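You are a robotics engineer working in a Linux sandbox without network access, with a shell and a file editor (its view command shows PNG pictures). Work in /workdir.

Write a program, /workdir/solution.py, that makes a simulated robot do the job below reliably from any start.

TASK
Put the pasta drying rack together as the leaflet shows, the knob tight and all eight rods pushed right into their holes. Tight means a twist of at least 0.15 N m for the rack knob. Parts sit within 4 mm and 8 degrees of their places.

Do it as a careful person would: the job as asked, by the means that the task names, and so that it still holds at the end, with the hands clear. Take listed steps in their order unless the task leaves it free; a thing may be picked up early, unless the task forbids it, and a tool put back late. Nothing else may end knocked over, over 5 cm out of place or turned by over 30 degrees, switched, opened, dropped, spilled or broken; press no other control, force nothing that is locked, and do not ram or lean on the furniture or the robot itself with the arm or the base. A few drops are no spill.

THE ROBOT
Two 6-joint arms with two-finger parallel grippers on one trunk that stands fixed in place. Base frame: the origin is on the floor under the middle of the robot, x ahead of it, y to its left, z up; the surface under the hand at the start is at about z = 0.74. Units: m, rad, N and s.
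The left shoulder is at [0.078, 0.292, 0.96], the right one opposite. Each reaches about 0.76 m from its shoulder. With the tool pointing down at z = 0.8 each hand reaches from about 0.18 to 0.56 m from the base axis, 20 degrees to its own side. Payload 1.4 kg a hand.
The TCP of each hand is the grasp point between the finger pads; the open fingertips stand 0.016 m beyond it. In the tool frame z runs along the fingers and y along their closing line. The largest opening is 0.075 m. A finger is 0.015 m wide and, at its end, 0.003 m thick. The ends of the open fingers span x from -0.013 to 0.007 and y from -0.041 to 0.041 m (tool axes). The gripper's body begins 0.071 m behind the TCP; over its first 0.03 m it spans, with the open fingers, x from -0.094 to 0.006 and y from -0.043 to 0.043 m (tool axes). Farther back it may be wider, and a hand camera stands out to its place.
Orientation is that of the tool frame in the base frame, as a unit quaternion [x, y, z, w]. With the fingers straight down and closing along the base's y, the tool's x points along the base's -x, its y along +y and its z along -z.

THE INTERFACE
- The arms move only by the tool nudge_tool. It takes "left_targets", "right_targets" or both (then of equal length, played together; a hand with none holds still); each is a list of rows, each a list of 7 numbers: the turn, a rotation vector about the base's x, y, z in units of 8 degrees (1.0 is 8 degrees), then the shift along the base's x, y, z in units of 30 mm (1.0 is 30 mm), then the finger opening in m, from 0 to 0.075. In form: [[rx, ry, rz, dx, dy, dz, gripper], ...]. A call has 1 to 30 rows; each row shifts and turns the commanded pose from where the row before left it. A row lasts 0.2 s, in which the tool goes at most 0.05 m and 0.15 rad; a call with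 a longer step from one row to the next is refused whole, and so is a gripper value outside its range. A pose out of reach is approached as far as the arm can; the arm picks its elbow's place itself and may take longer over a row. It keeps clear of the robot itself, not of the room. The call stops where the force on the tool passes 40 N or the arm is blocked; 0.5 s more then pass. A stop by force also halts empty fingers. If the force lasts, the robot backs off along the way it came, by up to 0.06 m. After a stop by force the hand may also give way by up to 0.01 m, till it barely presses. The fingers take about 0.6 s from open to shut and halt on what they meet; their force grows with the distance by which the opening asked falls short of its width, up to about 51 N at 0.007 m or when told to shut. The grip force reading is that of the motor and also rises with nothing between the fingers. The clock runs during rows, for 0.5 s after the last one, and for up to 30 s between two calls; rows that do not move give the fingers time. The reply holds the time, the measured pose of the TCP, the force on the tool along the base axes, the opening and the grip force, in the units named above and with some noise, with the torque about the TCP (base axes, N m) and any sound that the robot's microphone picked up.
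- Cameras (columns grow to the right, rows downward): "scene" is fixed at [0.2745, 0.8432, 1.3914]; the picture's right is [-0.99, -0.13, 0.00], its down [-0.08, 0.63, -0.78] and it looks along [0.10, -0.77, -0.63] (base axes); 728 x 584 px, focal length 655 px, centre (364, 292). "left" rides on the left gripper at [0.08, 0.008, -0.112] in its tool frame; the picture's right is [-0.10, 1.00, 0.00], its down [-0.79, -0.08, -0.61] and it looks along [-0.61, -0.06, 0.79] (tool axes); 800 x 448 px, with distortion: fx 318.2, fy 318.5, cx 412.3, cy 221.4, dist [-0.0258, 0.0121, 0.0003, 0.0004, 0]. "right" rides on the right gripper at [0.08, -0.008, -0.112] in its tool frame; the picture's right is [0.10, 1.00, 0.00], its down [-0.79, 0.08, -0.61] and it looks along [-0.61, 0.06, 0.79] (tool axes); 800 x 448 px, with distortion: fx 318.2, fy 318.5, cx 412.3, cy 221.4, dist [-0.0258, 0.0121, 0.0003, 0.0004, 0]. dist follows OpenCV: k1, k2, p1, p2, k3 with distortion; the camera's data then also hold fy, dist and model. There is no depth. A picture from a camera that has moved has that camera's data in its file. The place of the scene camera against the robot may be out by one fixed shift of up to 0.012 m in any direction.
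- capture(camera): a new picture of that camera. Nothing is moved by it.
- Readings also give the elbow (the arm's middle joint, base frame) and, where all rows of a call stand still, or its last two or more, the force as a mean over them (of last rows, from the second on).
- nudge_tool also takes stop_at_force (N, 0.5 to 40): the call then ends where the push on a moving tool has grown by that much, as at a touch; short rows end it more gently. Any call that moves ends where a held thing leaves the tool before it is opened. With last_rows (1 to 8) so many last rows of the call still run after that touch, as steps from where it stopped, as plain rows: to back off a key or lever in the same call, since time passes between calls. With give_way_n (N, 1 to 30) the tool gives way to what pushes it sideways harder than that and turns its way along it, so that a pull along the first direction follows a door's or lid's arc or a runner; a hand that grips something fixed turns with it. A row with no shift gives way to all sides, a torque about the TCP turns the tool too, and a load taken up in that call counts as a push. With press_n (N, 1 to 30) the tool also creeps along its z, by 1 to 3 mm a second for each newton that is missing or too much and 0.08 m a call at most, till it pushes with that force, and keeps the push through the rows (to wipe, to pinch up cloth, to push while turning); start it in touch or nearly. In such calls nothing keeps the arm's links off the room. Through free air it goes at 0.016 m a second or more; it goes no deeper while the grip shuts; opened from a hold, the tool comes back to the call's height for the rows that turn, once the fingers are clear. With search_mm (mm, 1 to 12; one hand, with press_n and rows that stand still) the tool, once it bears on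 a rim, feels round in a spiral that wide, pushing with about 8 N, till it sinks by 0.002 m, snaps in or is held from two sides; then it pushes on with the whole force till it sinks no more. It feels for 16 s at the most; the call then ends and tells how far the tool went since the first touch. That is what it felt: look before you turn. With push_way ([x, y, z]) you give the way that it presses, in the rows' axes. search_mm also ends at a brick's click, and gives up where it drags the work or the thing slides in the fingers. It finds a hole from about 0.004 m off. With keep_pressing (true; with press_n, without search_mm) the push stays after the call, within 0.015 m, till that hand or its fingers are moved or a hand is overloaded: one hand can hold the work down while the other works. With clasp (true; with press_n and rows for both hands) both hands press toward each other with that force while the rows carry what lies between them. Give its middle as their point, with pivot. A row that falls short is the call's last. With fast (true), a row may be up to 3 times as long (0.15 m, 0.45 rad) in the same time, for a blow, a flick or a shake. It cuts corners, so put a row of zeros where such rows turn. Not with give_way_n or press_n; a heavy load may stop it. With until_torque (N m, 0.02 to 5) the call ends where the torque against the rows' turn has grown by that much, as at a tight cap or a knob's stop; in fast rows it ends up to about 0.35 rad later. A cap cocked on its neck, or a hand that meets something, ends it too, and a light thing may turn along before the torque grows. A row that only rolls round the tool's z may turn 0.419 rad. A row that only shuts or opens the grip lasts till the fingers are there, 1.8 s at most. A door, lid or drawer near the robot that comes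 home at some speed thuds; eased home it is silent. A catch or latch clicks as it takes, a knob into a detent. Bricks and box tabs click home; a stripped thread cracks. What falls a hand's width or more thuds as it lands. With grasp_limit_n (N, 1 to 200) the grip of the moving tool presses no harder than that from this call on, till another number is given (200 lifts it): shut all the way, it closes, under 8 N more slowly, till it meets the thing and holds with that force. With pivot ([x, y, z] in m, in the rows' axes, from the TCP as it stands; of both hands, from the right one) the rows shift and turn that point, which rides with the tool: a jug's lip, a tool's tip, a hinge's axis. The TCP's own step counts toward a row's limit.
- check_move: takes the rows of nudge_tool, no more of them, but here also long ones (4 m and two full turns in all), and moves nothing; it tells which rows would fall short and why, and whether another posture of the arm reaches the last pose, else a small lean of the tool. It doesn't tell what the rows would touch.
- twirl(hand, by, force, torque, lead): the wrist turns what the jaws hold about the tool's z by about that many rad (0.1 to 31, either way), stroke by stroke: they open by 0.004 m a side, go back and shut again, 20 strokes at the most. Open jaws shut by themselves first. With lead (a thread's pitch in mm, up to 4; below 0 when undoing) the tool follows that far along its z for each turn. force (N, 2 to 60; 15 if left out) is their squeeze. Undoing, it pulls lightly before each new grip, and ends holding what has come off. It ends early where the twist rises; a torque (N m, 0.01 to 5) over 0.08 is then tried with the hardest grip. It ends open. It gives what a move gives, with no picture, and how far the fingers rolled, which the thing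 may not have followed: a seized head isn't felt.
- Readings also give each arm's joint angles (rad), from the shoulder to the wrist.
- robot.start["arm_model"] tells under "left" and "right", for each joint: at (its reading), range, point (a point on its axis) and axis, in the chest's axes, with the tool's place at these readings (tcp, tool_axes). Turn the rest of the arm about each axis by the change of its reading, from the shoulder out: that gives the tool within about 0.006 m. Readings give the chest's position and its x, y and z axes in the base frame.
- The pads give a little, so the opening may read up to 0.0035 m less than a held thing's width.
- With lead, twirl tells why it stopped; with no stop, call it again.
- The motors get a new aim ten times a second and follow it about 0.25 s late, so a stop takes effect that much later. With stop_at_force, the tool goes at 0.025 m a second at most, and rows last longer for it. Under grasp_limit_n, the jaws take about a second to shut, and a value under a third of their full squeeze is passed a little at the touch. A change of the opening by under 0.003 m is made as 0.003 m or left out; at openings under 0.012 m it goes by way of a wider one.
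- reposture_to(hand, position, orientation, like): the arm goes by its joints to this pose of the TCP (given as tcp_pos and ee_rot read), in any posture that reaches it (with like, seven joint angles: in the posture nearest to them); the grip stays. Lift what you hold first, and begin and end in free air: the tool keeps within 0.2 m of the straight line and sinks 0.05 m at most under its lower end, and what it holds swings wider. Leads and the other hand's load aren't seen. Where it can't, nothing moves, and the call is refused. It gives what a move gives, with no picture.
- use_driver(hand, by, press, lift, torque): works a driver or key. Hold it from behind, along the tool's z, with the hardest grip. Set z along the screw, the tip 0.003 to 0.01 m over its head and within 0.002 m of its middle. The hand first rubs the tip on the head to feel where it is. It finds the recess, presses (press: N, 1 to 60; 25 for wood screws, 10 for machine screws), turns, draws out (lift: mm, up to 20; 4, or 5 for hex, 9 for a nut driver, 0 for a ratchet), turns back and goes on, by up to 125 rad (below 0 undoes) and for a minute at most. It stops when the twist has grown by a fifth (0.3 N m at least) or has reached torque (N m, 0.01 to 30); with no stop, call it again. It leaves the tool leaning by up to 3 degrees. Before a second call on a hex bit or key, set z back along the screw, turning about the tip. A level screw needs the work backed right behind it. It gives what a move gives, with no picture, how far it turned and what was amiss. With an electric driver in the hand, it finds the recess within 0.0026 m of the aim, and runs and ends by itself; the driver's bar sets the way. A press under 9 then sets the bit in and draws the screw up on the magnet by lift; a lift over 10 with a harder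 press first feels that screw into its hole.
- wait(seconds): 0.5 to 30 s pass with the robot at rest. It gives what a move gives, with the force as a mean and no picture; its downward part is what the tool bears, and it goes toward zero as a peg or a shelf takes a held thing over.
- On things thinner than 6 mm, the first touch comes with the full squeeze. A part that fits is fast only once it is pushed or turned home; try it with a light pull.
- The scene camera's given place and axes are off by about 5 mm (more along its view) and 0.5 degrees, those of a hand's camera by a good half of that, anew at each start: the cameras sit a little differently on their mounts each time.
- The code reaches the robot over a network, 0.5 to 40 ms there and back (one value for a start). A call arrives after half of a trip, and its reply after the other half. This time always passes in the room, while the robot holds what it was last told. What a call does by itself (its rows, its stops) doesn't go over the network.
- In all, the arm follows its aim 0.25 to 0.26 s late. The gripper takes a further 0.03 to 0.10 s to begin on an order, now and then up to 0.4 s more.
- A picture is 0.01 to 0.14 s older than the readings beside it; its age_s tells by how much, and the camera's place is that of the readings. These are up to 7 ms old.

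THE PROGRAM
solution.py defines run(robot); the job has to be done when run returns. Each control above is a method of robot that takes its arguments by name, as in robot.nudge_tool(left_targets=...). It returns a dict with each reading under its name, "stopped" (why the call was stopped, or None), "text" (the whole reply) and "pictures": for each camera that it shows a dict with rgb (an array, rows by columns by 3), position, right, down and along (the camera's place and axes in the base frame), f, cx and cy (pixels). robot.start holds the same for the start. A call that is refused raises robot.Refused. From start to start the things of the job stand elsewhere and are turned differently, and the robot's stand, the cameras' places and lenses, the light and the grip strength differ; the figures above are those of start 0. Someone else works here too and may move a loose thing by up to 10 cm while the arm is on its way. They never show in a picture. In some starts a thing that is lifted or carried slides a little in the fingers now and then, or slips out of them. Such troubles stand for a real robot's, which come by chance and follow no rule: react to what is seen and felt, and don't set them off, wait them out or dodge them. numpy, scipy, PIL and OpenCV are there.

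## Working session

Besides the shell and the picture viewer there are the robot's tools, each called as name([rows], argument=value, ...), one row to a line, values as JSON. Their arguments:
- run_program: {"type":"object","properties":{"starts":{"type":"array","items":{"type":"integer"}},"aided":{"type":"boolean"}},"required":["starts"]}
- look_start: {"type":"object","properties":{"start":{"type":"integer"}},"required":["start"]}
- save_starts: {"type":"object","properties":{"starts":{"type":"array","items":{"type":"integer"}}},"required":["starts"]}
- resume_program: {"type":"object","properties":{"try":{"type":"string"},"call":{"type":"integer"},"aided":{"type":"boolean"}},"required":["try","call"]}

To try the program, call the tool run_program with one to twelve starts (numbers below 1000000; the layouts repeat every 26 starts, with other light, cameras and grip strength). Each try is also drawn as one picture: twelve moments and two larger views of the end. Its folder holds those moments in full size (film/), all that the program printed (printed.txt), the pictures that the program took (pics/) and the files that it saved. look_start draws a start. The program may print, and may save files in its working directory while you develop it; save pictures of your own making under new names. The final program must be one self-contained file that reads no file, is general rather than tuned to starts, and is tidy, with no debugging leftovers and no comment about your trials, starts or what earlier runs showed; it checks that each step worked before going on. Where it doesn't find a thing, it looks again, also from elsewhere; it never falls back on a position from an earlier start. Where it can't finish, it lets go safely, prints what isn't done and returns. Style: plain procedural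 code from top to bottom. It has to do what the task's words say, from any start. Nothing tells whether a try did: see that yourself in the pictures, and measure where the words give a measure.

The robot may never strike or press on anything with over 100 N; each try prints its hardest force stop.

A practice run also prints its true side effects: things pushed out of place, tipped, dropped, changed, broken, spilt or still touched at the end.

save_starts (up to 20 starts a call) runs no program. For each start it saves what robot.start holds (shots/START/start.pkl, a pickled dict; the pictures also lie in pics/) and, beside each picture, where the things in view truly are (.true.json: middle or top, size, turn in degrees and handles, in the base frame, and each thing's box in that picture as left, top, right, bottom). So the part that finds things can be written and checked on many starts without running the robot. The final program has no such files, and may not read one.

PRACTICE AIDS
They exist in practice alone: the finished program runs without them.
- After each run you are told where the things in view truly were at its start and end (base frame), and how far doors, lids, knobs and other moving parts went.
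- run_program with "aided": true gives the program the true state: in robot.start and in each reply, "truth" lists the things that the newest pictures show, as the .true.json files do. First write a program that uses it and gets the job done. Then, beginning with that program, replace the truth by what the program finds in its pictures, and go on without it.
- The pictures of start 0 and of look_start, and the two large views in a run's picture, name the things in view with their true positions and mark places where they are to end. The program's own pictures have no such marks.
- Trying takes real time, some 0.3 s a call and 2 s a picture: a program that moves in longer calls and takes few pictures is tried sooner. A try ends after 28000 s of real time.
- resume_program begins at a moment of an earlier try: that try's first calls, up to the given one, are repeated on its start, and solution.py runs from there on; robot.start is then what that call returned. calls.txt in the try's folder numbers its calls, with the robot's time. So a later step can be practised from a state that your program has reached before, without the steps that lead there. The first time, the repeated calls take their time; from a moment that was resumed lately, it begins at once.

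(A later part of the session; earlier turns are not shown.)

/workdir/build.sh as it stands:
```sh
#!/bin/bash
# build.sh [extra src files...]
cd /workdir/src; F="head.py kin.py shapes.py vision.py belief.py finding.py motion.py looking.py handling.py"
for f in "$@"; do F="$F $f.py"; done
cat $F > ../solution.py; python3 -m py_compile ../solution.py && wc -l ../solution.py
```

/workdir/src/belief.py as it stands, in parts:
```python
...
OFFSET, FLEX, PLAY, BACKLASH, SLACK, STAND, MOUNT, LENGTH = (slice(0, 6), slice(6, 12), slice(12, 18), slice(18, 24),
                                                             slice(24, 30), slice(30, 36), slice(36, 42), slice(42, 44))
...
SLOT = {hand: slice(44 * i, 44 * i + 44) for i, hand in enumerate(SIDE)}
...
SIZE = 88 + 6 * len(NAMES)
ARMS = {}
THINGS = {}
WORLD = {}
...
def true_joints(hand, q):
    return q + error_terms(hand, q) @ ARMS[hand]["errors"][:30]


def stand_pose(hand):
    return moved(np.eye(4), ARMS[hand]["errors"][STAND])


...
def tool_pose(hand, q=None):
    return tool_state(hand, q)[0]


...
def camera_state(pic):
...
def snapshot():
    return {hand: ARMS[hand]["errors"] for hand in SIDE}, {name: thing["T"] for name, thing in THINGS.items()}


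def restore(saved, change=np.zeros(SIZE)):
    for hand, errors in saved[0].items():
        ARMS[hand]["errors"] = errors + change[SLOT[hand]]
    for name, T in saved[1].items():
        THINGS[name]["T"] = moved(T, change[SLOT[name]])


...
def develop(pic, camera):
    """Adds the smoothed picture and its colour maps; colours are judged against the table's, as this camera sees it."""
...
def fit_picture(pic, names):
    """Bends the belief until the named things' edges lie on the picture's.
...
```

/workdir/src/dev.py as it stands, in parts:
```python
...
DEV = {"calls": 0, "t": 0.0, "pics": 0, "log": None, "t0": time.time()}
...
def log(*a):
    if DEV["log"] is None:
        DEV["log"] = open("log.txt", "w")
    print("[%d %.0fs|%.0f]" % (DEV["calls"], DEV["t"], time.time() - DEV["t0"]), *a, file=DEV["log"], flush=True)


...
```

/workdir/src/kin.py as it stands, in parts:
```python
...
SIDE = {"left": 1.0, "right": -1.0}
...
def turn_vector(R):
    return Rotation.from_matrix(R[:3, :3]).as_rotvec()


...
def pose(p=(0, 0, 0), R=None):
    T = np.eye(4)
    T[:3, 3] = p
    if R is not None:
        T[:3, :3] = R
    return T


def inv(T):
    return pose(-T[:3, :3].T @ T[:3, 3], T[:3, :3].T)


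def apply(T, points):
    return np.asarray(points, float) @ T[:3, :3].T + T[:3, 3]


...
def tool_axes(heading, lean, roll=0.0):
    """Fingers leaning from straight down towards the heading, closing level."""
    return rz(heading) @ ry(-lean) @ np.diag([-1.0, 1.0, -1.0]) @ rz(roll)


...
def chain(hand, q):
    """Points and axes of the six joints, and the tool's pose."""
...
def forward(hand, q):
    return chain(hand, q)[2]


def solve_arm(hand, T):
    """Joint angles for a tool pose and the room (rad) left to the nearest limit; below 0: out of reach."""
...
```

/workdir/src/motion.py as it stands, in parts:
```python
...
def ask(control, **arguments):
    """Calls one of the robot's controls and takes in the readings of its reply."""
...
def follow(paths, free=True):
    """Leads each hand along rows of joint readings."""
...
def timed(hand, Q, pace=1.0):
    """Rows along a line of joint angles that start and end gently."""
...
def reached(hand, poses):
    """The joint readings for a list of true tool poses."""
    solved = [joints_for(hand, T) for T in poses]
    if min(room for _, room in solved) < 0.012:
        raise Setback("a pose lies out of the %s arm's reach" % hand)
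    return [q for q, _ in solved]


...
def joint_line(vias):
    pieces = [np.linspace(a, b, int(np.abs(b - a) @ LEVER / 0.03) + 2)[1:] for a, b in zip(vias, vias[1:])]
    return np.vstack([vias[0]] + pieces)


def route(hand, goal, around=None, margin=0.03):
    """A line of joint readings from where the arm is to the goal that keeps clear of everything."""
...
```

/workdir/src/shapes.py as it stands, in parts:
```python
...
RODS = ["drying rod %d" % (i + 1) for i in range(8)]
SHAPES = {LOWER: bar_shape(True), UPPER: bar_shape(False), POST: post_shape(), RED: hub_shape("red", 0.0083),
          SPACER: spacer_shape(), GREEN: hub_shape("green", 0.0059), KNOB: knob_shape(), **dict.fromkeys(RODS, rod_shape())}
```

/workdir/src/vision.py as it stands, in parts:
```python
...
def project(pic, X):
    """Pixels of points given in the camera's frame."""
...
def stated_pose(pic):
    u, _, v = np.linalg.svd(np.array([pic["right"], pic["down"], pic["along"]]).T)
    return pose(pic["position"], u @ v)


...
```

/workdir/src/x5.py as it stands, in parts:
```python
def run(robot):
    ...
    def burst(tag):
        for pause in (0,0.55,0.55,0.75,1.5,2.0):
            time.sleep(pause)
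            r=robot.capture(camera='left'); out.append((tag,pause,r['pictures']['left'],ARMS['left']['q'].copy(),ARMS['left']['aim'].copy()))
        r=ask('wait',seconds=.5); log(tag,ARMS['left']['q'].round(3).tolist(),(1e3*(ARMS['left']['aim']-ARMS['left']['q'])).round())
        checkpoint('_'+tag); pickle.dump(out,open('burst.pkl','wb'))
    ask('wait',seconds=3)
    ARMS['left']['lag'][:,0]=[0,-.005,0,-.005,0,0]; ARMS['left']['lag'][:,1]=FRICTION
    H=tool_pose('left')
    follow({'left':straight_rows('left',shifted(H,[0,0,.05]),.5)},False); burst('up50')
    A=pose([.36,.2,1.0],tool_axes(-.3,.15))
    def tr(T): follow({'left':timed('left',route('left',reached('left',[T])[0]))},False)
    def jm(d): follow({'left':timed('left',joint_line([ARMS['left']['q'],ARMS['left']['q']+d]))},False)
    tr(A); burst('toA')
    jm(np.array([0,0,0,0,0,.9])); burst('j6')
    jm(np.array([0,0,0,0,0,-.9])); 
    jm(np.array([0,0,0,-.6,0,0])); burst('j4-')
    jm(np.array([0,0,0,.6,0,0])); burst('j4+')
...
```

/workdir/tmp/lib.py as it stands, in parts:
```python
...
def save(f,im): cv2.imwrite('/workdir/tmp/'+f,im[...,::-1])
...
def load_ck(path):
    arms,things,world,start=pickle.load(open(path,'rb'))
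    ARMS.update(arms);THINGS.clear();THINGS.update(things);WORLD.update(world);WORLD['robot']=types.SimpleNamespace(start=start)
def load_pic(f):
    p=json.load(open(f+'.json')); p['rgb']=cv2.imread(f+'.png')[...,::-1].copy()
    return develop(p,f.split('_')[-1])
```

```bash
cd /workdir; cat runs/016_start0/log.txt | cut -c1-400; tail -4 runs/016_start0/calls.txt; cat > tmp/p3.py <<'E'
exec(open('/workdir/tmp/lib.py').read())
load_ck('/workdir/runs/016_start0/ck/131_up50.pkl')
A=pose([.36,.2,1.0],tool_axes(-.3,.15))
print(ARMS['left']['q'],ARMS['left']['aim'])
Q=timed('left',route('left',reached('left',[A])[0]))
for q in Q: print(q,forward('left',q)[:3,3])
out=pickle.load(open('/workdir/runs/016_start0/burst.pkl','rb'))
ims=[cv2.resize(o[2]['rgb'],None,fx=.6,fy=.6) for o in out]
save('m.png',np.vstack([np.hstack(ims[i:i+3]) for i in (0,3)]))
for o in out:
    T=stated_pose(o[2])@inv(ARMS['left']['mount']); print(solve_arm('left',T)[0],T[:3,3])
E
python3 tmp/p3.py
```

```text
[131 166s|22] up50 [0.205, 1.34, 0.401, 1.285, 0.784, -1.285] [-1. -5.  2.  6. -6. -0.]
[131 166s|22] route left to [354. 202. 999.] 0.0s 54 gap 45
[132 170s|24] STOPPED nudge_tool stopped in row 13 (left hand): the arm was blocked; the commanded pose is now the measured one
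[132 170s|24] TEXT nudge_tool stops so far: 1 | stopped in row 13 (left hand): the arm was blocked; the commanded pose is now the measured one
128 163.3 s capture
129 165.4 s capture
130 166.4 s wait
131 170.1 s nudge_tool
[ 0.205  1.34   0.401  1.285  0.784 -1.285] [ 0.204  1.335  0.402  1.291  0.778 -1.285]
[ 0.21   1.297  0.443  1.288  0.816 -1.233] [0.568 0.106 0.826]
[ 0.22   1.21   0.527  1.295  0.881 -1.129] [0.556 0.112 0.844]
[ 0.231  1.113  0.62   1.302  0.953 -1.013] [0.541 0.119 0.864]
[ 0.242  1.016  0.714  1.309  1.025 -0.897] [0.524 0.127 0.884]
[ 0.253  0.918  0.809  1.317  1.098 -0.78 ] [0.506 0.135 0.903]
[ 0.264  0.82   0.904  1.324  1.171 -0.662] [0.486 0.143 0.922]
[ 0.276  0.722  0.999  1.332  1.244 -0.544] [0.464 0.153 0.94 ]
[ 0.287  0.623  1.095  1.339  1.318 -0.426] [0.442 0.162 0.956]
[ 0.298  0.524  1.191  1.347  1.392 -0.307] [0.419 0.172 0.97 ]
[ 0.31   0.424  1.287  1.355  1.466 -0.187] [0.395 0.183 0.983]
[ 0.319  0.34   1.369  1.361  1.528 -0.087] [0.375 0.193 0.992]
[ 0.326  0.284  1.423  1.365  1.57  -0.02 ] [0.361 0.199 0.997]
[0.329 0.256 1.45  1.367 1.591 0.014] [0.354 0.202 0.999]
[ 0.204  1.336  0.426  1.292  0.782 -1.283] [0.566 0.105 0.812]
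[ 0.205  1.322  0.431  1.269  0.782 -1.284] [0.572 0.103 0.818]
[ 0.204  1.323  0.433  1.268  0.782 -1.284] [0.572 0.104 0.818]
[ 0.204  1.323  0.433  1.269  0.782 -1.284] [0.572 0.104 0.817]
[ 0.204  1.322  0.435  1.268  0.782 -1.284] [0.572 0.104 0.817]
[ 0.204  1.323  0.432  1.269  0.782 -1.284] [0.572 0.104 0.817]
```

View /workdir/tmp/m.png

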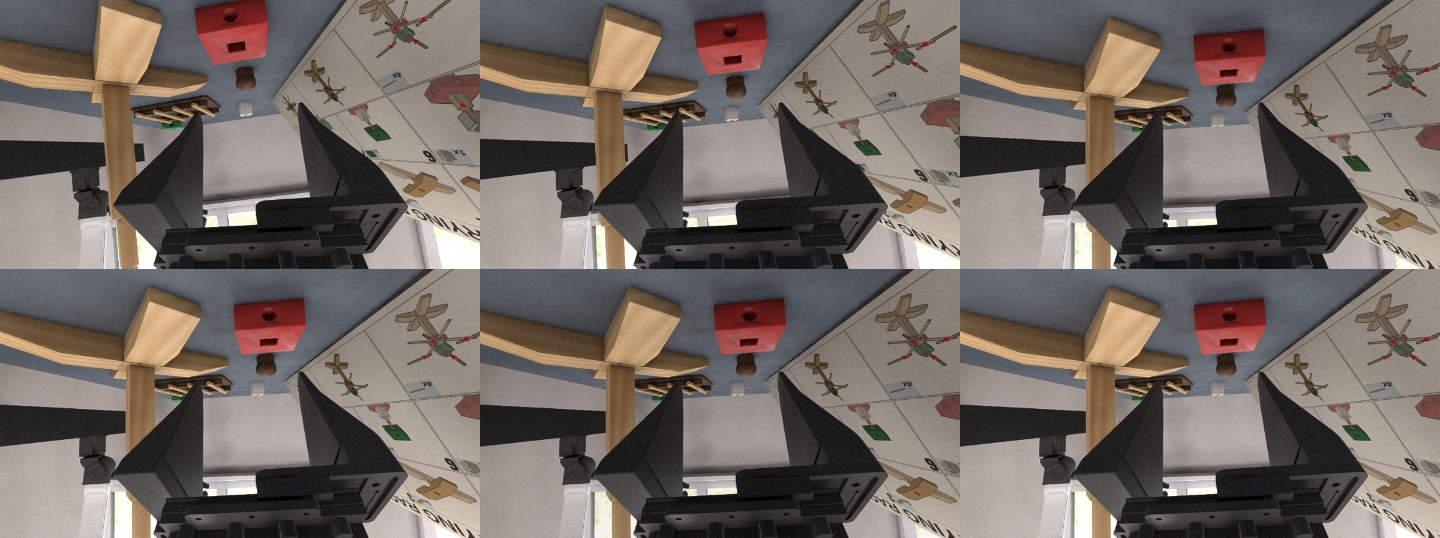

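```bash
cd /workdir; python3 - <<'E'
s=open('src/x5.py').read()
s=s.replace("    def tr(T): follow({'left':timed('left',route('left',reached('left',[T])[0]))},False)","""    def fo(Q):
        try: follow({'left':Q},False)
        except Setback as e: log(e,'wanted',Q[-1].round(3).tolist(),'\\n',DEV['reply']['text'])
    def tr(T): fo(timed('left',route('left',reached('left',[T])[0])))""")
s=s.replace("def jm(d): follow({'left':timed('left',joint_line([ARMS['left']['q'],ARMS['left']['q']+d]))},False)","def jm(d): fo(timed('left',joint_line([ARMS['left']['q'],ARMS['left']['q']+d])))")
s=s.replace("; burst('up50')","; ask('wait',seconds=3)")
open('src/x5.py','w').write(s)
E
./build.sh dev xlib x5
```

```text
1796 ../solution.py
```

resume_program(try="011_start0", call=121)

```text
start 0: the program ran to its end; ended at 256 s after 84 calls; force stops 0; side effects: none; picture: runs/017_start0/film.png
truly, at the start (base frame, m): lower foot bar middle [0.451, 0.032, 0.754], turned -89.0 degrees; upper foot bar middle [0.254, -0.001, 0.754], turned 103.0 degrees; rack post middle [0.493, 0.236, 0.753], turned -76.0 degrees; red hub middle [0.571, 0.059, 0.752], turned -180.0 degrees; white spacer middle [0.557, -0.266, 0.757], turned 160.0 degrees; green hub middle [0.369, 0.117, 0.752], turned 152.0 degrees; drying rod middle [0.384, 0.4, 0.759], turned -77.0 degrees; drying rod middle [0.425, 0.41, 0.759], turned -77.0 degrees; drying rod middle [0.466, 0.42, 0.759], turned -77.0 degrees; drying rod middle [0.507, 0.429, 0.759], turned -77.0 degrees; drying rod middle [0.336, -0.217, 0.759], turned -86.0 degrees; drying rod middle [0.378, -0.214, 0.759], turned -86.0 degrees; drying rod middle [0.421, -0.211, 0.759], turned -86.0 degrees; drying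 rod middle [0.463, -0.209, 0.759], turned -86.0 degrees; rack knob middle [0.573, -0.055, 0.756], turned -94.0 degrees; rod rest middle [0.4, -0.213, 0.75], turned -86.0 degrees
truly, at the end (base frame, m): lower foot bar middle [0.416, 0.02, 0.754], turned -135.0 degrees; upper foot bar middle [0.416, 0.02, 0.754], turned 135.0 degrees; rack post middle [0.415, 0.02, 0.876], turned -135.0 degrees; red hub middle [0.571, 0.059, 0.752], turned -180.0 degrees; white spacer middle [0.557, -0.266, 0.757], turned 160.0 degrees; green hub middle [0.3, -0.389, 0.752], turned 163.0 degrees; drying rod middle [0.384, 0.4, 0.759], turned -77.0 degrees; drying rod middle [0.425, 0.41, 0.759], turned -77.0 degrees; drying rod middle [0.466, 0.42, 0.759], turned -77.0 degrees; drying rod middle [0.507, 0.429, 0.759], turned -77.0 degrees; drying rod middle [0.336, -0.217, 0.759], turned -86.0 degrees; drying rod middle [0.378, -0.214, 0.759], turned -86.0 degrees; drying rod middle [0.421, -0.211, 0.759], turned -86.0 degrees; drying rod middle [0.463, -0.209, 0.759], turned -86.0 degrees; rack knob middle [0.573, -0.055, 0.756], turned -94.0 degrees; rod rest middle [0.4, -0.213, 0.75], turned -86.0 degrees
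```

```bash
cd /workdir; grep -v "^right_\|^chest\|elbow\|grip" runs/017_start0/log.txt | cut -c1-250; cat >> tmp/lib.py <<'E'
def free_fit(p,camera,C0=None,doubt=(.006,.02)):
    """true camera pose for a picture with things fixed"""
    saved=snapshot(); P=WORLD['P']; 
    if C0 is not None:
        M=inv(ARMS[camera]['mount'])@inv(tool_pose(camera))@C0
        e=ARMS[camera]['errors'].copy(); e[MOUNT]=np.concatenate([M[:3,3],turn_vector(M)]); ARMS[camera]['errors']=e
    pic=develop(p,camera); i=np.arange(SIZE)[SLOT[camera]][MOUNT]
    for k in range(2):
        WORLD['P']=np.zeros((SIZE,SIZE)); WORLD['P'][i,i]=np.array([doubt[0]]*3+[doubt[1]]*3)**2
        sc,_=fit_picture(pic,[n for n in THINGS if n in SHAPES and n not in RODS])
    C=camera_state(pic)[0]; restore(saved); WORLD['P']=P
    return C,sc
E
cat > tmp/p4.py <<'E'
exec(open('/workdir/tmp/lib.py').read())
import glob
np.set_printoptions(precision=1)
run=sys.argv[1]
out=pickle.load(open(f'/workdir/runs/{run}/burst.pkl','rb'))
for i in range(0,len(out),6):
    tag=out[i][0]; load_ck(glob.glob(f'/workdir/runs/{run}/ck/*_{tag}.pkl')[0])
    B=camera_state({'camera':'left'})[0]; C=None; res=[]
    for o in out[i:i+6][::-1]:
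        C,sc=free_fit(o[2],'left',C); res.append((C,np.mean(list(sc.values())) if sc else 0,stated_pose(o[2])))
    F=res[0][0]; print(tag,'final-belief',(F[:3,3]-B[:3,3])*1e3,np.degrees(turn_vector(F[:3,:3]@B[:3,:3].T)))
    for C,s,S in res[:0:-1]: print('   true',(C[:3,3]-F[:3,3])*1e3,turn_vector(C[:3,:3]@F[:3,:3].T)*1e3,'%.2f'%s,' read',(S[:3,3]-res[0][2][:3,3])*1e3,turn_vector(S[:3,:3]@res[0][2][:3,:3].T)*1e3)
E
OMP_NUM_THREADS=1 python3 tmp/p4.py 017_start0
```

```text
[125 163s|9] route left to [354. 202. 999.] 0.0s 55 gap 33
[126 167s|12] STOPPED nudge_tool stopped in row 13 (left hand): the arm was blocked; the commanded pose is now the measured one
[126 167s|12] TEXT nudge_tool stops so far: 1 | stopped in row 13 (left hand): the arm was blocked; the commanded pose is now the measured one
[126 167s|12] a move was stopped: stopped in row 13 (left hand): the arm was blocked; the commanded pose is now the measured one wanted [0.329, 0.256, 1.45, 1.367, 1.591, 0.014] 
 t: 166.7
left_tcp_pos: [0.3497, 0.2047, 0.9856]
left_ee_rot: [0.155, 0.988, 0.007, 0.02]
left_wrist_force: [-1.7, 0.9, -3.6]
left_moment: [0.01, -0.03, -0.01]
left_joint angles: [0.326, 0.26, 0.0, 1.501, 1.342, 1.59, 0.014]
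left joints allow a turn about the tool's z of: [2.094, -2.094]
stops so far: 1
stopped in row 13 (left hand): the arm was blocked; the commanded pose is now the measured one
[133 173s|25] TEXT wait stops so far: 1
[133 173s|25] toA [0.325, 0.261, 1.478, 1.344, 1.59, 0.014] [ 1. -5. 23. -7.  0. -0.]
[134 176s|27] TEXT nudge_tool stops so far: 1
[141 182s|41] TEXT wait stops so far: 1
[141 182s|41] j6 [0.328, 0.262, 1.452, 1.357, 1.599, 0.92] [ -2.  -7.  36. -20.  -9.  -0.]
[142 185s|43] TEXT nudge_tool stops so far: 1
[143 187s|44] TEXT nudge_tool stops so far: 1
[150 194s|58] TEXT wait stops so far: 1
[150 194s|58] j4- [0.327, 0.26, 1.415, 0.759, 1.593, 0.016] [ -1.  -5.  22. -12.  -0.  -2.]
[151 196s|61] TEXT nudge_tool stops so far: 1
[158 202s|76] TEXT wait stops so far: 1
[158 202s|76] j4+ [0.326, 0.262, 1.398, 1.372, 1.595, 0.01] [ -0.  -6.  26. -10.  -2.   4.]
[159 204s|77] TEXT nudge_tool stops so far: 1
[166 211s|92] TEXT wait stops so far: 1
[166 211s|92] j1 [-0.07, 0.26, 1.382, 1.372, 1.597, 0.021] [ -9.  -5.  24. -10.  -4.  -7.]
[166 211s|92] route left to [546. 247. 849.] 0.0s 29 gap 106
[167 214s|94] TEXT nudge_tool stops so far: 1
[174 220s|108] TEXT wait stops so far: 1
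[174 220s|108] far [0.051, 0.572, 1.664, 0.312, 1.297, -0.365] [  4.  16.  18. -10.   2. -10.]
[175 222s|109] TEXT nudge_tool stops so far: 1
[182 229s|122] TEXT wait stops so far: 1
[182 229s|122] down30 [0.054, 0.613, 1.701, 0.213, 1.299, -0.367] [  0.  16.  19. -13.  -1.  -4.]
[182 229s|122] route left to [354. 201. 999.] 0.0s 33 gap 89
[183 232s|124] TEXT nudge_tool stops so far: 1
[190 238s|137] TEXT wait stops so far: 1
[190 238s|137] toA2 [0.333, 0.256, 1.419, 1.376, 1.587, 0.012] [  5. -14.  22.  -5.  10.   8.]
[190 238s|138] route left to [545. 245. 849.] 0.0s 31 gap 97
[191 241s|139] TEXT nudge_tool stops so far: 1
[198 247s|152] TEXT wait stops so far: 1
[198 247s|152] farfast [0.053, 0.572, 1.665, 0.307, 1.299, -0.368] [-4. 15. 16. -5.  0. -7.]
[198 247s|152] route left to [354. 202. 999.] 0.0s 31 gap 95
[199 250s|153] TEXT nudge_tool stops so far: 1
[206 256s|167] TEXT wait stops so far: 1
[206 256s|167] toAfast [0.332, 0.259, 1.416, 1.377, 1.592, 0.016] [  2. -17.  25.  -6.   5.   4.]
toA final-belief [-1.3 -0.6 -0.1] [-0.  -0.1 -0. ]
   true [-36.7  12.3 -35.6] [ 84.3 244.4   1. ] 0.60  read [-2.2  0.7 -2.3] [ 6.2 17.7  0.1]
   true [-26.    8.7 -27.4] [ 60.5 176.3   0.7] 0.57  read [-1.4  0.5 -1.7] [ 4.2 12.  -0.1]
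   true [-18.1   6.  -20.5] [ 40.4 118.2   1. ] 0.56  read [-1.2  0.4 -2. ] [ 3.8 10.4 -0. ]
   true [-6.   2.2 -7.9] [16.6 48.4  0.2] 0.86  read [-1.   0.4 -2.2] [3.1 9.3 0. ]
   true [-0.1 -0.  -0.1] [0.3 0.4 0.1] 0.96  read [ 0.   0.  -0.1] [0.2 0.4 0. ]
j6 final-belief [-0.4 -2.7 -1. ] [ 0.3 -0.2  0.1]
   true [-0.1  0.2 -0.1] [0.2 0.6 0.1] 0.93  read [ 0.   0.1 -0.2] [0.1 0.8 0.4]
   true [-0.1  0.1 -0.1] [0.1 0.5 0.1] 0.93  read [ 0.   0.1 -0.1] [0.1 0.5 0.1]
   true [-0.1  0.1 -0.1] [0.1 0.5 0.2] 0.93  read [ 0.   0.1 -0.1] [0.1 0.5 0.2]
   true [-0.1  0.2 -0. ] [-0.   0.3  0.1] 0.92  read [ 0.   0.1 -0.1] [0.1 0.4 0.1]
   true [-0.  0. -0.] [0.  0.3 0.2] 0.92  read [ 0.   0.1 -0.1] [0.  0.2 0.1]
j4- final-belief [-2.4  0.7  0.5] [ 0.2 -0.2 -0.1]
   true [-0.1  0.2 -0.1] [-0.4  0.7  0.3] 0.92  read [-0.1 -0.5 -0.1] [ 0.3  0.2 -1.2]
   true [-0.1  0.4  0.1] [-0.3  0.6  0.1] 0.93  read [ 0.   0.  -0.1] [ 0.1  0.2 -0. ]
   true [-0.1  0.4  0.1] [-0.2  0.1 -0.1] 0.93  read [0. 0. 0.] [ 0.1  0.2 -0. ]
   true [ 0.  -0.2 -0.2] [-0.1  0.3  0.2] 0.91  read [0. 0. 0.] [ 0.1  0.2 -0. ]
   true [ 0.1 -0.2 -0.2] [ 0.1 -0.2 -0.1] 0.92  read [0. 0. 0.] [ 0.   0.1 -0. ]
j4+ final-belief [-1.5 -0.5 -0.2] [-0.  -0.2  0. ]
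   true [-0.1 -0.  -0.2] [ 0.3  0.7 -0. ] 0.96  read [-0.2  0.  -0.1] [ 0.4  0.6 -0. ]
   true [-0.1 -0.  -0.1] [ 0.4  0.6 -0.1] 0.96  read [-0.1  0.  -0.1] [ 0.2  0.7 -0. ]
   true [-0.1  0.  -0.1] [ 0.3  0.6 -0.1] 0.96  read [-0.1  0.  -0.1] [ 0.2  0.6 -0. ]
   true [-0.1 -0.  -0.1] [ 0.2  0.4 -0. ] 0.96  read [-0.1  0.  -0.1] [ 0.2  0.5 -0. ]
   true [-0.1 -0.  -0.1] [ 0.1  0.1 -0. ] 0.95  read [-0.1  0.  -0.1] [0.1 0.3 0. ]
j1 final-belief [-2.2 -2.9  0.3] [ 0.4 -0.2  0.3]
   true [-0.2 -0.1 -0.5] [-0.5  0.6 -0.1] 0.93  read [ 0.  -0.4 -0.2] [-0.2  1.1 -1.1]
   true [ 0.   0.1 -0.3] [-0.6  1.  -0.4] 0.93  read [ 0.  -0.1 -0.1] [-0.   0.9 -0.1]
   true [-0.   0.  -0.5] [-0.7  0.6 -0.3] 0.93  read [ 0.  -0.1 -0.1] [-0.   0.7 -0.1]
   true [ 0.  -0.1 -0.4] [-0.4  0.5 -0.2] 0.93  read [ 0.  -0.1 -0.1] [-0.   0.6 -0.1]
   true [ 0.1 -0.   0.1] [ 0.2  0.7 -0.3] 0.92  read [ 0.  -0.1 -0.1] [-0.   0.3 -0. ]
far final-belief [-0.4  0.6  1.1] [ 0.2 -0.   0. ]
   true [0.  0.2 0.8] [ 0.5 -0.7  0.7] 0.96  read [-0.1  0.1  0.4] [-0.1 -1.   0.6]
   true [0.2 0.2 0.4] [ 0.2 -1.1  0.5] 0.96  read [0.  0.1 0.1] [-0.1 -1.1  0.7]
   true [0.1 0.1 0.4] [ 0.4 -1.2  0.4] 0.97  read [-0.1  0.1  0.1] [-0.1 -1.   0.6]
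   true [0.2 0.1 0.3] [ 0.3 -0.9  0.2] 0.96  read [-0.1  0.1  0. ] [-0.  -0.9  0.6]
   true [0.1 0.2 0.2] [ 0.1 -0.5 -0. ] 0.97  read [-0.1  0.1 -0.1] [-0.  -0.5  0.5]
down30 final-belief [-0.5  1.3  1.5] [ 0.1 -0.1  0. ]
   true [0.2 0.1 0.4] [ 0.1 -1.1  0.6] 0.97  read [0.2 0.1 0.3] [-0.2 -1.   0.4]
   true [0.2 0.1 0.4] [ 0.1 -1.   0.6] 0.96  read [0.2 0.1 0.3] [-0.1 -0.9  0.4]
   true [0.1 0.2 0.4] [ 0.1 -0.8  0.7] 0.96  read [0.2 0.1 0.3] [-0.1 -0.8  0.4]
   true [0.2 0.1 0.2] [-0.2 -0.4  0.4] 0.96  read [0.1 0.1 0.2] [-0.1 -0.7  0.3]
   true [0.1 0.2 0.3] [ 0.2 -0.1  0.1] 0.96  read [0.1 0.1 0.1] [-0.1 -0.4  0.2]
toA2 final-belief [-1.3 -0.5  0. ] [-0.1 -0.1  0.1]
   true [ 0.1  0.1 -0.2] [0.6 1.5 0.4] 0.95  read [ 0.   0.  -0.2] [0.4 1.2 0.3]
   true [ 0.   0.1 -0.2] [0.4 1.2 0.4] 0.96  read [ 0.   0.  -0.2] [0.3 1.2 0.2]
   true [ 0.   0.1 -0.2] [0.2 1.  0.3] 0.96  read [ 0.   0.  -0.2] [0.3 1.  0.2]
   true [ 0.   0.1 -0.2] [0.2 0.8 0.3] 0.96  read [ 0.   0.  -0.2] [0.2 0.8 0.1]
   true [ 0.   0.  -0.1] [0.  0.4 0.2] 0.96  read [ 0.   0.  -0.1] [0.1 0.4 0. ]
farfast final-belief [-0.2  0.6  1. ] [ 0.2 -0.  -0. ]
   true [ 0.3 -0.5  0. ] [-0.2 -1.2 -0.5] 0.97  read [ 0.2 -0.1  0.2] [-0.1 -0.9 -0.6]
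   true [ 0.3 -0.5  0. ] [-0.4 -1.1 -0.5] 0.97  read [ 0.1 -0.2  0.3] [-0.  -0.9 -0.3]
   true [ 0.2 -0.3  0.1] [-0.1 -1.  -0.3] 0.97  read [ 0.1 -0.2  0.2] [-0.1 -0.8 -0.3]
   true [ 0.2 -0.3 -0. ] [-0.3 -1.2 -0.4] 0.97  read [ 0.1 -0.1  0.2] [-0.  -0.6 -0.2]
   true [ 0.1 -0.2 -0. ] [-0.2 -0.6 -0.1] 0.97  read [ 0.  -0.1  0.1] [-0.  -0.4 -0.1]
toAfast final-belief [-1.5 -0.2  0.1] [-0.  -0.   0.1]
   true [-0.   0.1 -0.2] [0.3 1.4 0.4] 0.96  read [ 0.   0.1 -0.3] [0.5 1.3 0.3]
   true [ 0.   0.1 -0.2] [0.3 1.2 0.2] 0.96  read [ 0.   0.1 -0.2] [0.3 1.2 0.1]
   true [-0.   0.1 -0.2] [0.3 1.  0.3] 0.96  read [ 0.   0.1 -0.2] [0.3 1.  0.1]
   true [-0.   0.1 -0.1] [0.2 0.9 0.2] 0.96  read [ 0.   0.1 -0.2] [0.2 0.8 0.1]
   true [-0.  0. -0.] [0.2 0.5 0.2] 0.96  read [ 0.   0.1 -0.1] [0.1 0.4 0. ]
```

```bash
cd /workdir; cat > tmp/p5.py <<'E'
exec(open('/workdir/tmp/lib.py').read())
load_ck('/workdir/runs/012_start0/ck/128_m.pkl')
pic=load_pic('/workdir/runs/012_start0/pics/156_scene')
im=cv2.resize(pic['rgb'],None,fx=2,fy=2,interpolation=cv2.INTER_CUBIC)
C=inv(camera_state(pic)[0])
def sk(hand,q,col,stand):
    p,a,T=chain(hand,q); P=np.vstack([p,T[:3,3]]); 
    if stand: P=apply(stand_pose(hand),P)
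    uv=(project(pic,apply(C,P))*2).astype(int)
    for a,b in zip(uv,uv[1:]): cv2.line(im,tuple(map(int,a)),tuple(map(int,b)),col,1); cv2.circle(im,tuple(map(int,a)),4,col,-1)
for h in SIDE:
    sk(h,ARMS[h]['q'],(255,0,0),False); sk(h,true_joints(h,ARMS[h]['q']),(0,255,0),True)
    print(h,ARMS[h]['errors'][:6],ARMS[h]['errors'][FLEX],ARMS[h]['errors'][STAND], (tool_pose(h)-forward(h,ARMS[h]['q']))[:3,3]*1e3)
save('m.png',im[:900])
load_ck('/workdir/runs/016_start0/ck/131_up50.pkl')
out=pickle.load(open('/workdir/runs/016_start0/burst.pkl','rb'))
B=camera_state({'camera':'left'})[0]; C=None
for o in out[::-1]:
    C,sc=free_fit(o[2],'left',C,(.012,.03)); print((C[:3,3]-B[:3,3])*1e3,turn_vector(C[:3,:3]@B[:3,:3].T)*1e3,np.mean(list(sc.values())))
E
OMP_NUM_THREADS=1 python3 tmp/p5.py
```

```text
left [-0.004  0.016 -0.003 -0.078 -0.018  0.016] [ 0.     0.001 -0.001  0.002  0.002  0.   ] [ 0.004  0.006  0.001 -0.002 -0.016 -0.002] [2.331 2.763 3.516]
right [-0.029  0.007 -0.001  0.033 -0.035 -0.072] [0.    0.001 0.001 0.007 0.005 0.   ] [ 0.018 -0.001 -0.003 -0.003 -0.009  0.019] [ 8.58   8.474 -0.454]
[-18.677   4.843  -2.122] [ 0.613 -2.066  1.359] 0.828066325618127
[-18.578   4.741  -1.961] [ 1.031 -2.64   1.199] 0.8403333440554199
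[-18.536   4.7    -1.863] [ 1.187 -3.064  1.273] 0.8372885519093991
[-18.515   4.669  -1.935] [ 0.912 -3.15   1.259] 0.8293022203449372
[-7.586  2.41   9.321] [ -8.485 -45.639   0.891] 0.9264762779645138
[ 3.161 -0.123 22.405] [-14.25  -82.753   0.346] 0.9482677519380166
```

View /workdir/tmp/m.png

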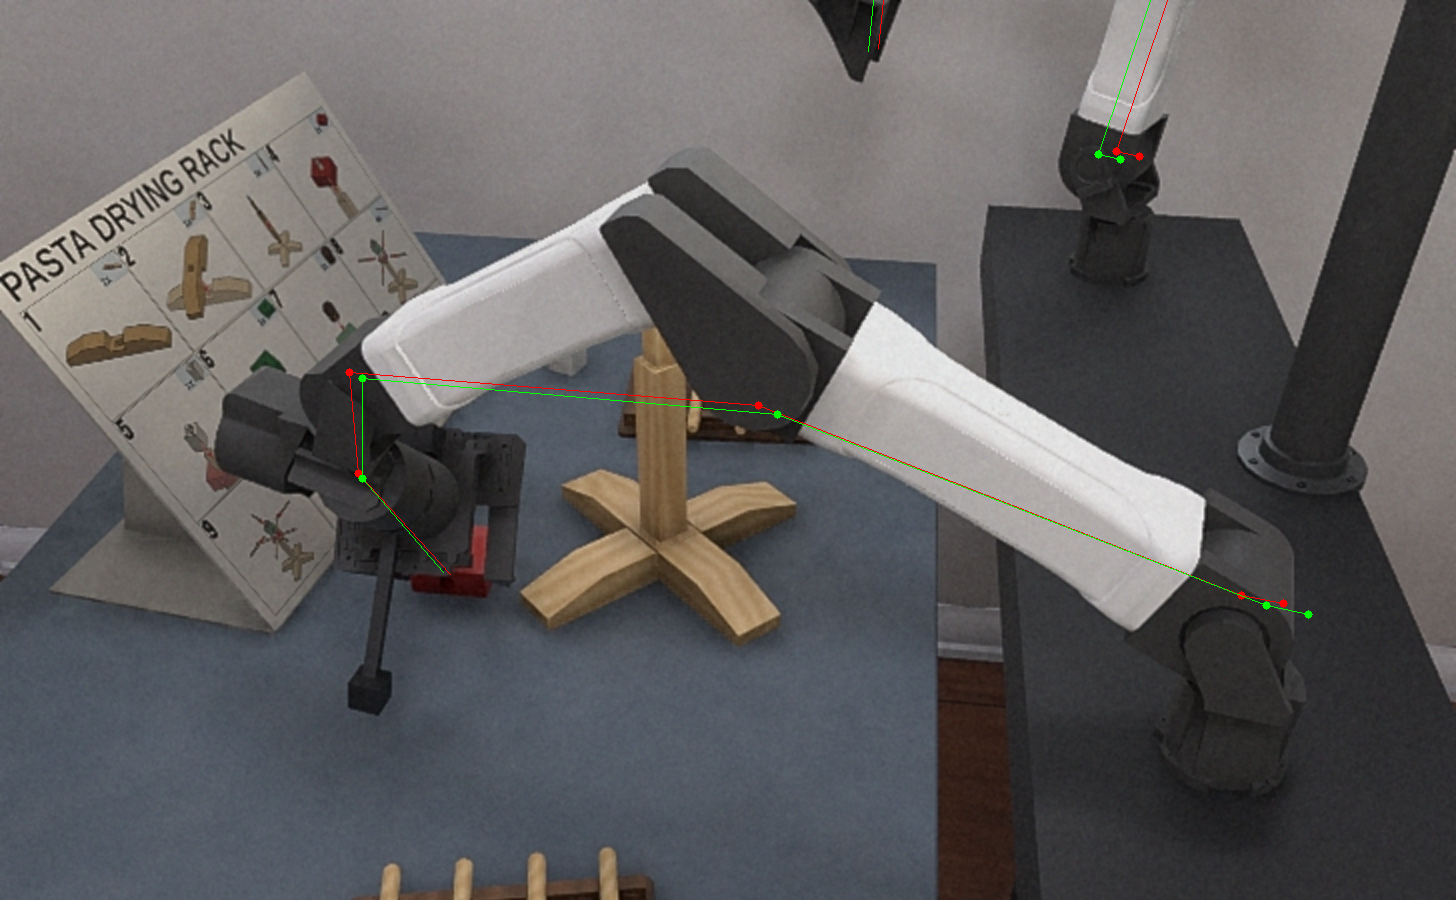

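```bash
cd /workdir; ls tmp/*.py tmp/*.pkl; cat tmp/f4.py; cat src/e2.py
```

```text
tmp/col.py
tmp/d1.py
tmp/d2.py
tmp/d3.py
tmp/f1.py
tmp/f2.py
tmp/f3.py
tmp/f4.py
tmp/g1.py
tmp/k0.py
tmp/k1.py
tmp/lib.py
tmp/p1.py
tmp/p2.py
tmp/p3.py
tmp/p4.py
tmp/p5.py
tmp/q1.py
tmp/s1.py
tmp/t1.py
exec(open('/workdir/tmp/f3.py').read().split('def model')[0])
names=['off','flex','play','dir','gain','cam','base','bflex']
sz=dict(off=6,flex=6,play=6,dir=6,gain=6,cam=6,base=6,bflex=2)
prs=dict(off=[.05]*6,flex=[.02]*6,play=[.01]*6,dir=[.01]*6,gain=[.02]*6,cam=[.003]*3+[.006]*3,base=[.005]*3+[.02]*3,bflex=[.002]*2)
def model(x,use):
    p={};i=0
    for n in names:
        p[n]=x[i:i+sz[n]] if n in use else np.zeros(sz[n]); i+=sz[n]*(n in use)
    out=[]
    for q,g,s,M,(_,e,C) in zip(Q,G,dQ,X,res):
        dq=p['off']+p['flex']*g+p['play']*np.tanh(g/0.05)+p['dir']*s+p['gain']*(q-Q.mean(0))
        B=pose(arm_base(h)-[0,0,.067]);mom=chain(h,q)[1][1]*g[1]
        P=moved(B,p['base']+np.array([0,0,0,mom[0]*p['bflex'][0],mom[1]*p['bflex'][1],0]))@inv(B)@forward(h,q+dq)@moved(M,p['cam'])
        out.append(np.concatenate([(P[:3,3]-C[:3,3])*1000,np.degrees(turn_vector(P[:3,:3]@C[:3,:3].T))*3]))
    return np.array(out),p
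for use in('off cam base','off cam base flex','off cam base dir','off cam base flex dir','off cam base flex dir play bflex','off cam base flex dir play gain bflex'):
    use=use.split();pr=np.concatenate([prs[n] for n in names if n in use])
    r=least_squares(lambda x:np.concatenate([model(x,use)[0].ravel()/.3,x/pr]),0*pr,x_scale=pr)
    E,p=model(r.x,use)
    print(use,'rms mm/deg',E.std(0)/[1,1,1,3,3,3]);print('   ',*[f'{n} {(p[n]*1000).round(1)}' for n in use])
print(E.round(1)[:16])
def run(robot):
    begin(robot)
    h='left'; grip(h,0.0)
    A=pose([0.40,0.12,0.90],tool_axes(-0.4,D(30)))
    goj(h,A)
    def rep(tag):
        qc=solve_arm(h,CMD[h])[0]; T=read_pose(h)
        print(tag,'cmd',((CMD[h][:3,3]-A[:3,3])*1000).round(1),'got',((T[:3,3]-A[:3,3])*1000).round(1),'dq',((read_q(h)-qc)*1000).round(0),S[h+'_wrist_force'],S.get(h+'_mean force'),S['t'])
    for ax in (2,1):
        for d in [2]*7+[-2]*10:
            play(h,[shifted(CMD[h],np.eye(3)[ax]*d*1e-3)],rest=0); rep('step')
        goj(h,A)
    note(robot.wait(seconds=3)); rep('wait')
    amp=np.array([8,20,10,14,14,12])*1e-3
    rng=np.random.default_rng(0)
    for k in range(8):
        q=solve_arm(h,A)[0]
        goj(h,forward(h,q+rng.choice([-1,1],6)*0.06))
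        fs=[1.2,-1,.8,-.65,.5,-.35,.2,0] if k<4 else [1.3,1.3,-1,-1,.7,.7,-.5,-.5,.3,.3,0]
        goj(h,A,rest=0); rep('plain')
        play(h,[forward(h,q+amp*f) for f in fs],rest=0); rep('dither')
    A=pose([0.36,0.2,0.77],tool_axes(-0.3,0)); A[:3,3]=[0.30,0.30,0.77]
    goj(h,shifted(A,[0,0,.1])); gol(h,A); rep('above')
    for k in range(10):
        play(h,[shifted(CMD[h],[0,0,-0.005])],rest=2); rep('press')
        if abs(S[h+'_wrist_force'][2])>22: break
    for d in ([.005,0,0],)*4+([0,.005,0],)*4:
        play(h,[shifted(CMD[h],d)],rest=2); rep('side'); print('     ',read_q(h),S[h+'_moment'])
    gol(h,shifted(A,[0,0,.03])); rep('up')
    r=gol(h,shifted(A,[0,0,-.04]),step=0.005,stop_at_force=6); rep('touch'); print(r['text'][-400:])
    play(h,[CMD[h]]); rep('hold')
    gol(h,shifted(CMD[h],[0,0,.03])); rep('up')
    dump()ls: cannot access 'tmp/*.pkl': No such file or directory
```

```bash
cd /workdir; cat tmp/f3.py; cat tmp/f2.py | head -40; ls -la runs/004_start0/*.pkl *.pkl tmp/*.np* 2>/dev/null
```

```text
exec(open('/workdir/tmp/lib.py').read())
from scipy.optimize import least_squares
res=[r for r in pickle.load(open('tmp/fit2.pkl','rb')) if r[0]=='left']
h='left'
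def grav(h,q):
    P,A,T=chain(h,q)
    m=[(1.24,(P[1]+P[2])/2,1),(0.85,(P[2]+P[3])/2,2),(0.46,P[3]*.3+P[4]*.7,3),(0.35,P[4]+0.03*T[:3,2],4),(0.55,P[4]+0.09*T[:3,2],5)]
    return np.array([sum(np.cross(c-P[j],[0,0,-9.81*mm])@A[j] for mm,c,l in m if l>=j) for j in range(6)])
Q=[];X=[]
L=pickle.load(open('runs/004_start0/log.pkl','rb'))
for _,e,C in res:
    pic=e[3]['pictures'][h];st=e[4];T=pose(st[h+'_tcp_pos'],Rotation.from_quat(st[h+'_ee_rot']).as_matrix())
    q=np.delete(st[h+'_joint angles'],2);Q.append(q);X.append(inv(forward(h,q))@camera_pose(pic))
Q=np.array(Q);G=np.array([grav(h,q) for q in Q]);dQ=np.sign(np.diff(Q,axis=0,prepend=Q[:1]))
def model(x,use):
    out=[]
    for q,g,s,M,(_,e,C) in zip(Q,G,dQ,X,res):
        dq=x[:6]+use[0]*x[6:12]*g+use[1]*x[12:18]*np.tanh(g/0.05)+use[2]*x[18:24]*s+use[3]*x[30:36]*(q-Q.mean(0))
        P=moved(np.eye(4),x[36:42]*use[4])@forward(h,q+dq)@moved(M,x[24:30])
        out.append(np.concatenate([(P[:3,3]-C[:3,3])*1000,np.degrees(turn_vector(P[:3,:3]@C[:3,:3].T))*3]))
    return np.array(out)
pr=np.array([.05]*6+[.02]*6+[.01]*12+[.003]*3+[.006]*3+[.02]*6+[.003]*3+[.01]*3)
for use in([0,0,0,0,0],[1,0,0,0,0],[1,1,0,0,0],[1,1,1,0,0],[1,1,1,1,0],[1,1,1,0,1]):
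    r=least_squares(lambda x:np.concatenate([model(x,use).ravel()/.5,x/pr]),np.zeros(42),x_scale=pr)
    x=r.x;E=model(x,use)
    print(use,'rms mm/deg',E.std(0)/[1,1,1,3,3,3]);print('  off',np.degrees(x[:6]),'flex',np.degrees(x[6:12]),'\n  play',np.degrees(x[12:18]),'dir',np.degrees(x[18:24]),'\n  cam',x[24:27]*1000,np.degrees(x[27:30]),'gain',x[30:36],x[36:42])
print(G.min(0),G.max(0))
# command following
for e in L:
    if e[0]=='move' and e[1]=='left':
        qc=solve_arm(h,e[2])[0];q=np.delete(e[3]['left_joint angles'],2)
        if 'qp' in dir() and np.random.rand()<.4: print(np.sign(qc-qp).astype(int),(q-qc)*1000,grav(h,q)[1:4],e[3]['left_wrist_force'])
        qp=qc
exec(open('/workdir/tmp/f1.py').read().split("if __name__")[0])
res=pickle.load(open('tmp/fit1.pkl','rb')); del res[32]
gam=float(sys.argv[1])
keys=[k for k in DIM if k not in('p5','stud','kstem','khead','p0')]
D0=dict(DIM)
nC,nO,nD=len(res),len(OB),len(keys)
Cs=[r[2] for r in res];Ts=[T.copy() for n,T in OB];bias=np.zeros(2)
for h,e,C in res:
    pic=e[3]['pictures'][h]
    if gam!=1: pic['smooth']=cv2.GaussianBlur((128*(pic['rgb']/128.)**gam/gam).astype(np.float32),(0,0),0.6)
for it,sp in enumerate([2,1.5,1.2,1,0.8,0.7,0.7]):
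    SH=make_shapes(DIM);SD=[make_shapes({**DIM,k:DIM[k]+1e-7}) for k in keys]
    N=6*nC+6*nO+nD+2;H=np.zeros((N,N));b=np.zeros(N);ds=[];allS=[]
    for c,(h,e,_) in enumerate(res):
        pic=e[3]['pictures'][h];C=Cs[c];tool=inv(camera_pose(pic))@pic['tool']
        R=[inv(C)@T for T in Ts];sol=[placed(SH[n]['solids'],T) for (n,_),T in zip(OB,R)]+[placed(gripper_solids(e[4][h+'_grip_width']),tool)]
        allS.append([])
        for i,(n,_) in enumerate(OB):
            if np.linalg.norm(R[i][:3,3])>0.36: continue
            S=samples(pic,SH[n],R[i],np.vstack(sol[:i]+sol[i+1:]),0.0015)
            if len(S['uv'])<3: continue
            S['offset'],S['merit']=find_edges(pic,SH[n]['colour'],S,4)
            now,Jo=edge_rows(pic,S,R[i]);d,w=soft_match(S,now+bias[int(h=='right')]*S['rim'],sp);S['w']=w;allS[-1].append(S)
            Ti=inv(R[i]);A=np.zeros((6,6));A[:3,:3]=A[3:,3:]=Ti[:3,:3];A[:3,3:]=np.cross(Ti[:3,3],Ti[:3,:3].T).T
            J=np.zeros((len(d),N));J[:,6*c:6*c+6]=-Jo@A;J[:,6*nC+6*i:6*nC+6*i+6]=Jo
            for k in range(nD):
                X=outline(SD[k][n],Ti[:3,3])[0]
                if len(X)==len(S['keep']): J[:,6*nC+6*nO+k]=((X[S['keep']]-S['X'])/1e-7*Jo[:,:3]).sum(1)
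            J[:,N-2+int(h=='right')]=S['rim']
            W=w*S['weight']*S['merit'].max(1)/0.5**2;H+=J.T@(J*W[:,None]);b+=J.T@(W*d);ds.append(d[w>.5])
    for i,(n,T0) in enumerate(OB):
        s=6*nC+6*i;Rw=Ts[i][:3,:3];B=np.zeros((6,6));B[:3,:3]=B[3:,3:]=Rw
        r=np.concatenate([T0[:3,3]-Ts[i][:3,3],turn_vector(T0[:3,:3]@Rw.T)])
        W=np.diag(1/np.array([.0003,.0003,.00005 if n!='drying rod' else .0003,1e-3,1e-3,.005])**2);H[s:s+6,s:s+6]+=B.T@W@B;b[s:s+6]+=B.T@W@r
    for k,key in enumerate(keys):
        s=6*nC+6*nO+k;W=1/(0.003 if key not in('barl','rodl','barh','hubh','sph') else 0.00002)**2;H[s,s]+=W;b[s]+=W*(D0[key]-DIM[key])
    H+=np.eye(N)*1e-3
    x=np.linalg.solve(H,b)
    for c in range(nC): Cs[c]=moved(Cs[c],x[6*c:6*c+6])
    for i in range(nO): Ts[i]=moved(Ts[i],x[6*nC+6*i:6*nC+6*i+6])
-rw-r--r-- 1 agent agent 48917156 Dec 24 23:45 runs/004_start0/log.pkl
```

```bash
cd /workdir; ls -la tmp/ | head -50; python3 -c "
import pickle
r=pickle.load(open('tmp/fit2.pkl','rb')); print(len(r),[x[0] for x in r])" 2>&1 | tail -1
```

```text
total 17636
drwxr-xr-x 2 agent agent    4096 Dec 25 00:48 .
drwxr-xr-x 9 agent agent    4096 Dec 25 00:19 ..
-rw-r--r-- 1 agent agent  829578 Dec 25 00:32 a.png
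-rw-r--r-- 1 agent agent    1093 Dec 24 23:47 col.py
-rw-r--r-- 1 agent agent     997 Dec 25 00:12 d1.py
-rw-r--r-- 1 agent agent    1073 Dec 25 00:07 d2.py
-rw-r--r-- 1 agent agent    1562 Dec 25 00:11 d3.py
-rw-r--r-- 1 agent agent    2369 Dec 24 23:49 f1.py
-rw-r--r-- 1 agent agent    2926 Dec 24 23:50 f2.py
-rw-r--r-- 1 agent agent    2068 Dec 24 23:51 f3.py
-rw-r--r-- 1 agent agent    1425 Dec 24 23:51 f4.py
-rw-r--r-- 1 agent agent    2119 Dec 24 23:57 g1.py
-rw-r--r-- 1 agent agent    1466 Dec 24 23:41 k0.py
-rw-r--r-- 1 agent agent     724 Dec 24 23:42 k1.py
-rw-r--r-- 1 agent agent    2629 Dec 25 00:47 lib.py
-rw-r--r-- 1 agent agent 1527600 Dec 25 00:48 m.png
-rw-r--r-- 1 agent agent 5276305 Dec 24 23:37 m0.png
-rw-r--r-- 1 agent agent 5256630 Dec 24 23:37 m1.png
-rw-r--r-- 1 agent agent 5062308 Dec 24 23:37 m2.png
-rw-r--r-- 1 agent agent    1709 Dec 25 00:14 o1
-rw-r--r-- 1 agent agent    1647 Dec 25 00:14 o2
-rw-r--r-- 1 agent agent     692 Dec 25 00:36 p1.py
-rw-r--r-- 1 agent agent     395 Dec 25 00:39 p2.py
-rw-r--r-- 1 agent agent     569 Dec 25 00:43 p3.py
-rw-r--r-- 1 agent agent     780 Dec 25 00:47 p4.py
-rw-r--r-- 1 agent agent    1122 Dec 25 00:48 p5.py
-rw-r--r-- 1 agent agent     854 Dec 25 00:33 q1.py
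-rw-r--r-- 1 agent agent    1137 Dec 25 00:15 s1.py
-rw-r--r-- 1 agent agent     345 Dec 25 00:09 t1.py
FileNotFoundError: [Errno 2] No such file or directory: 'tmp/fit2.pkl'
```

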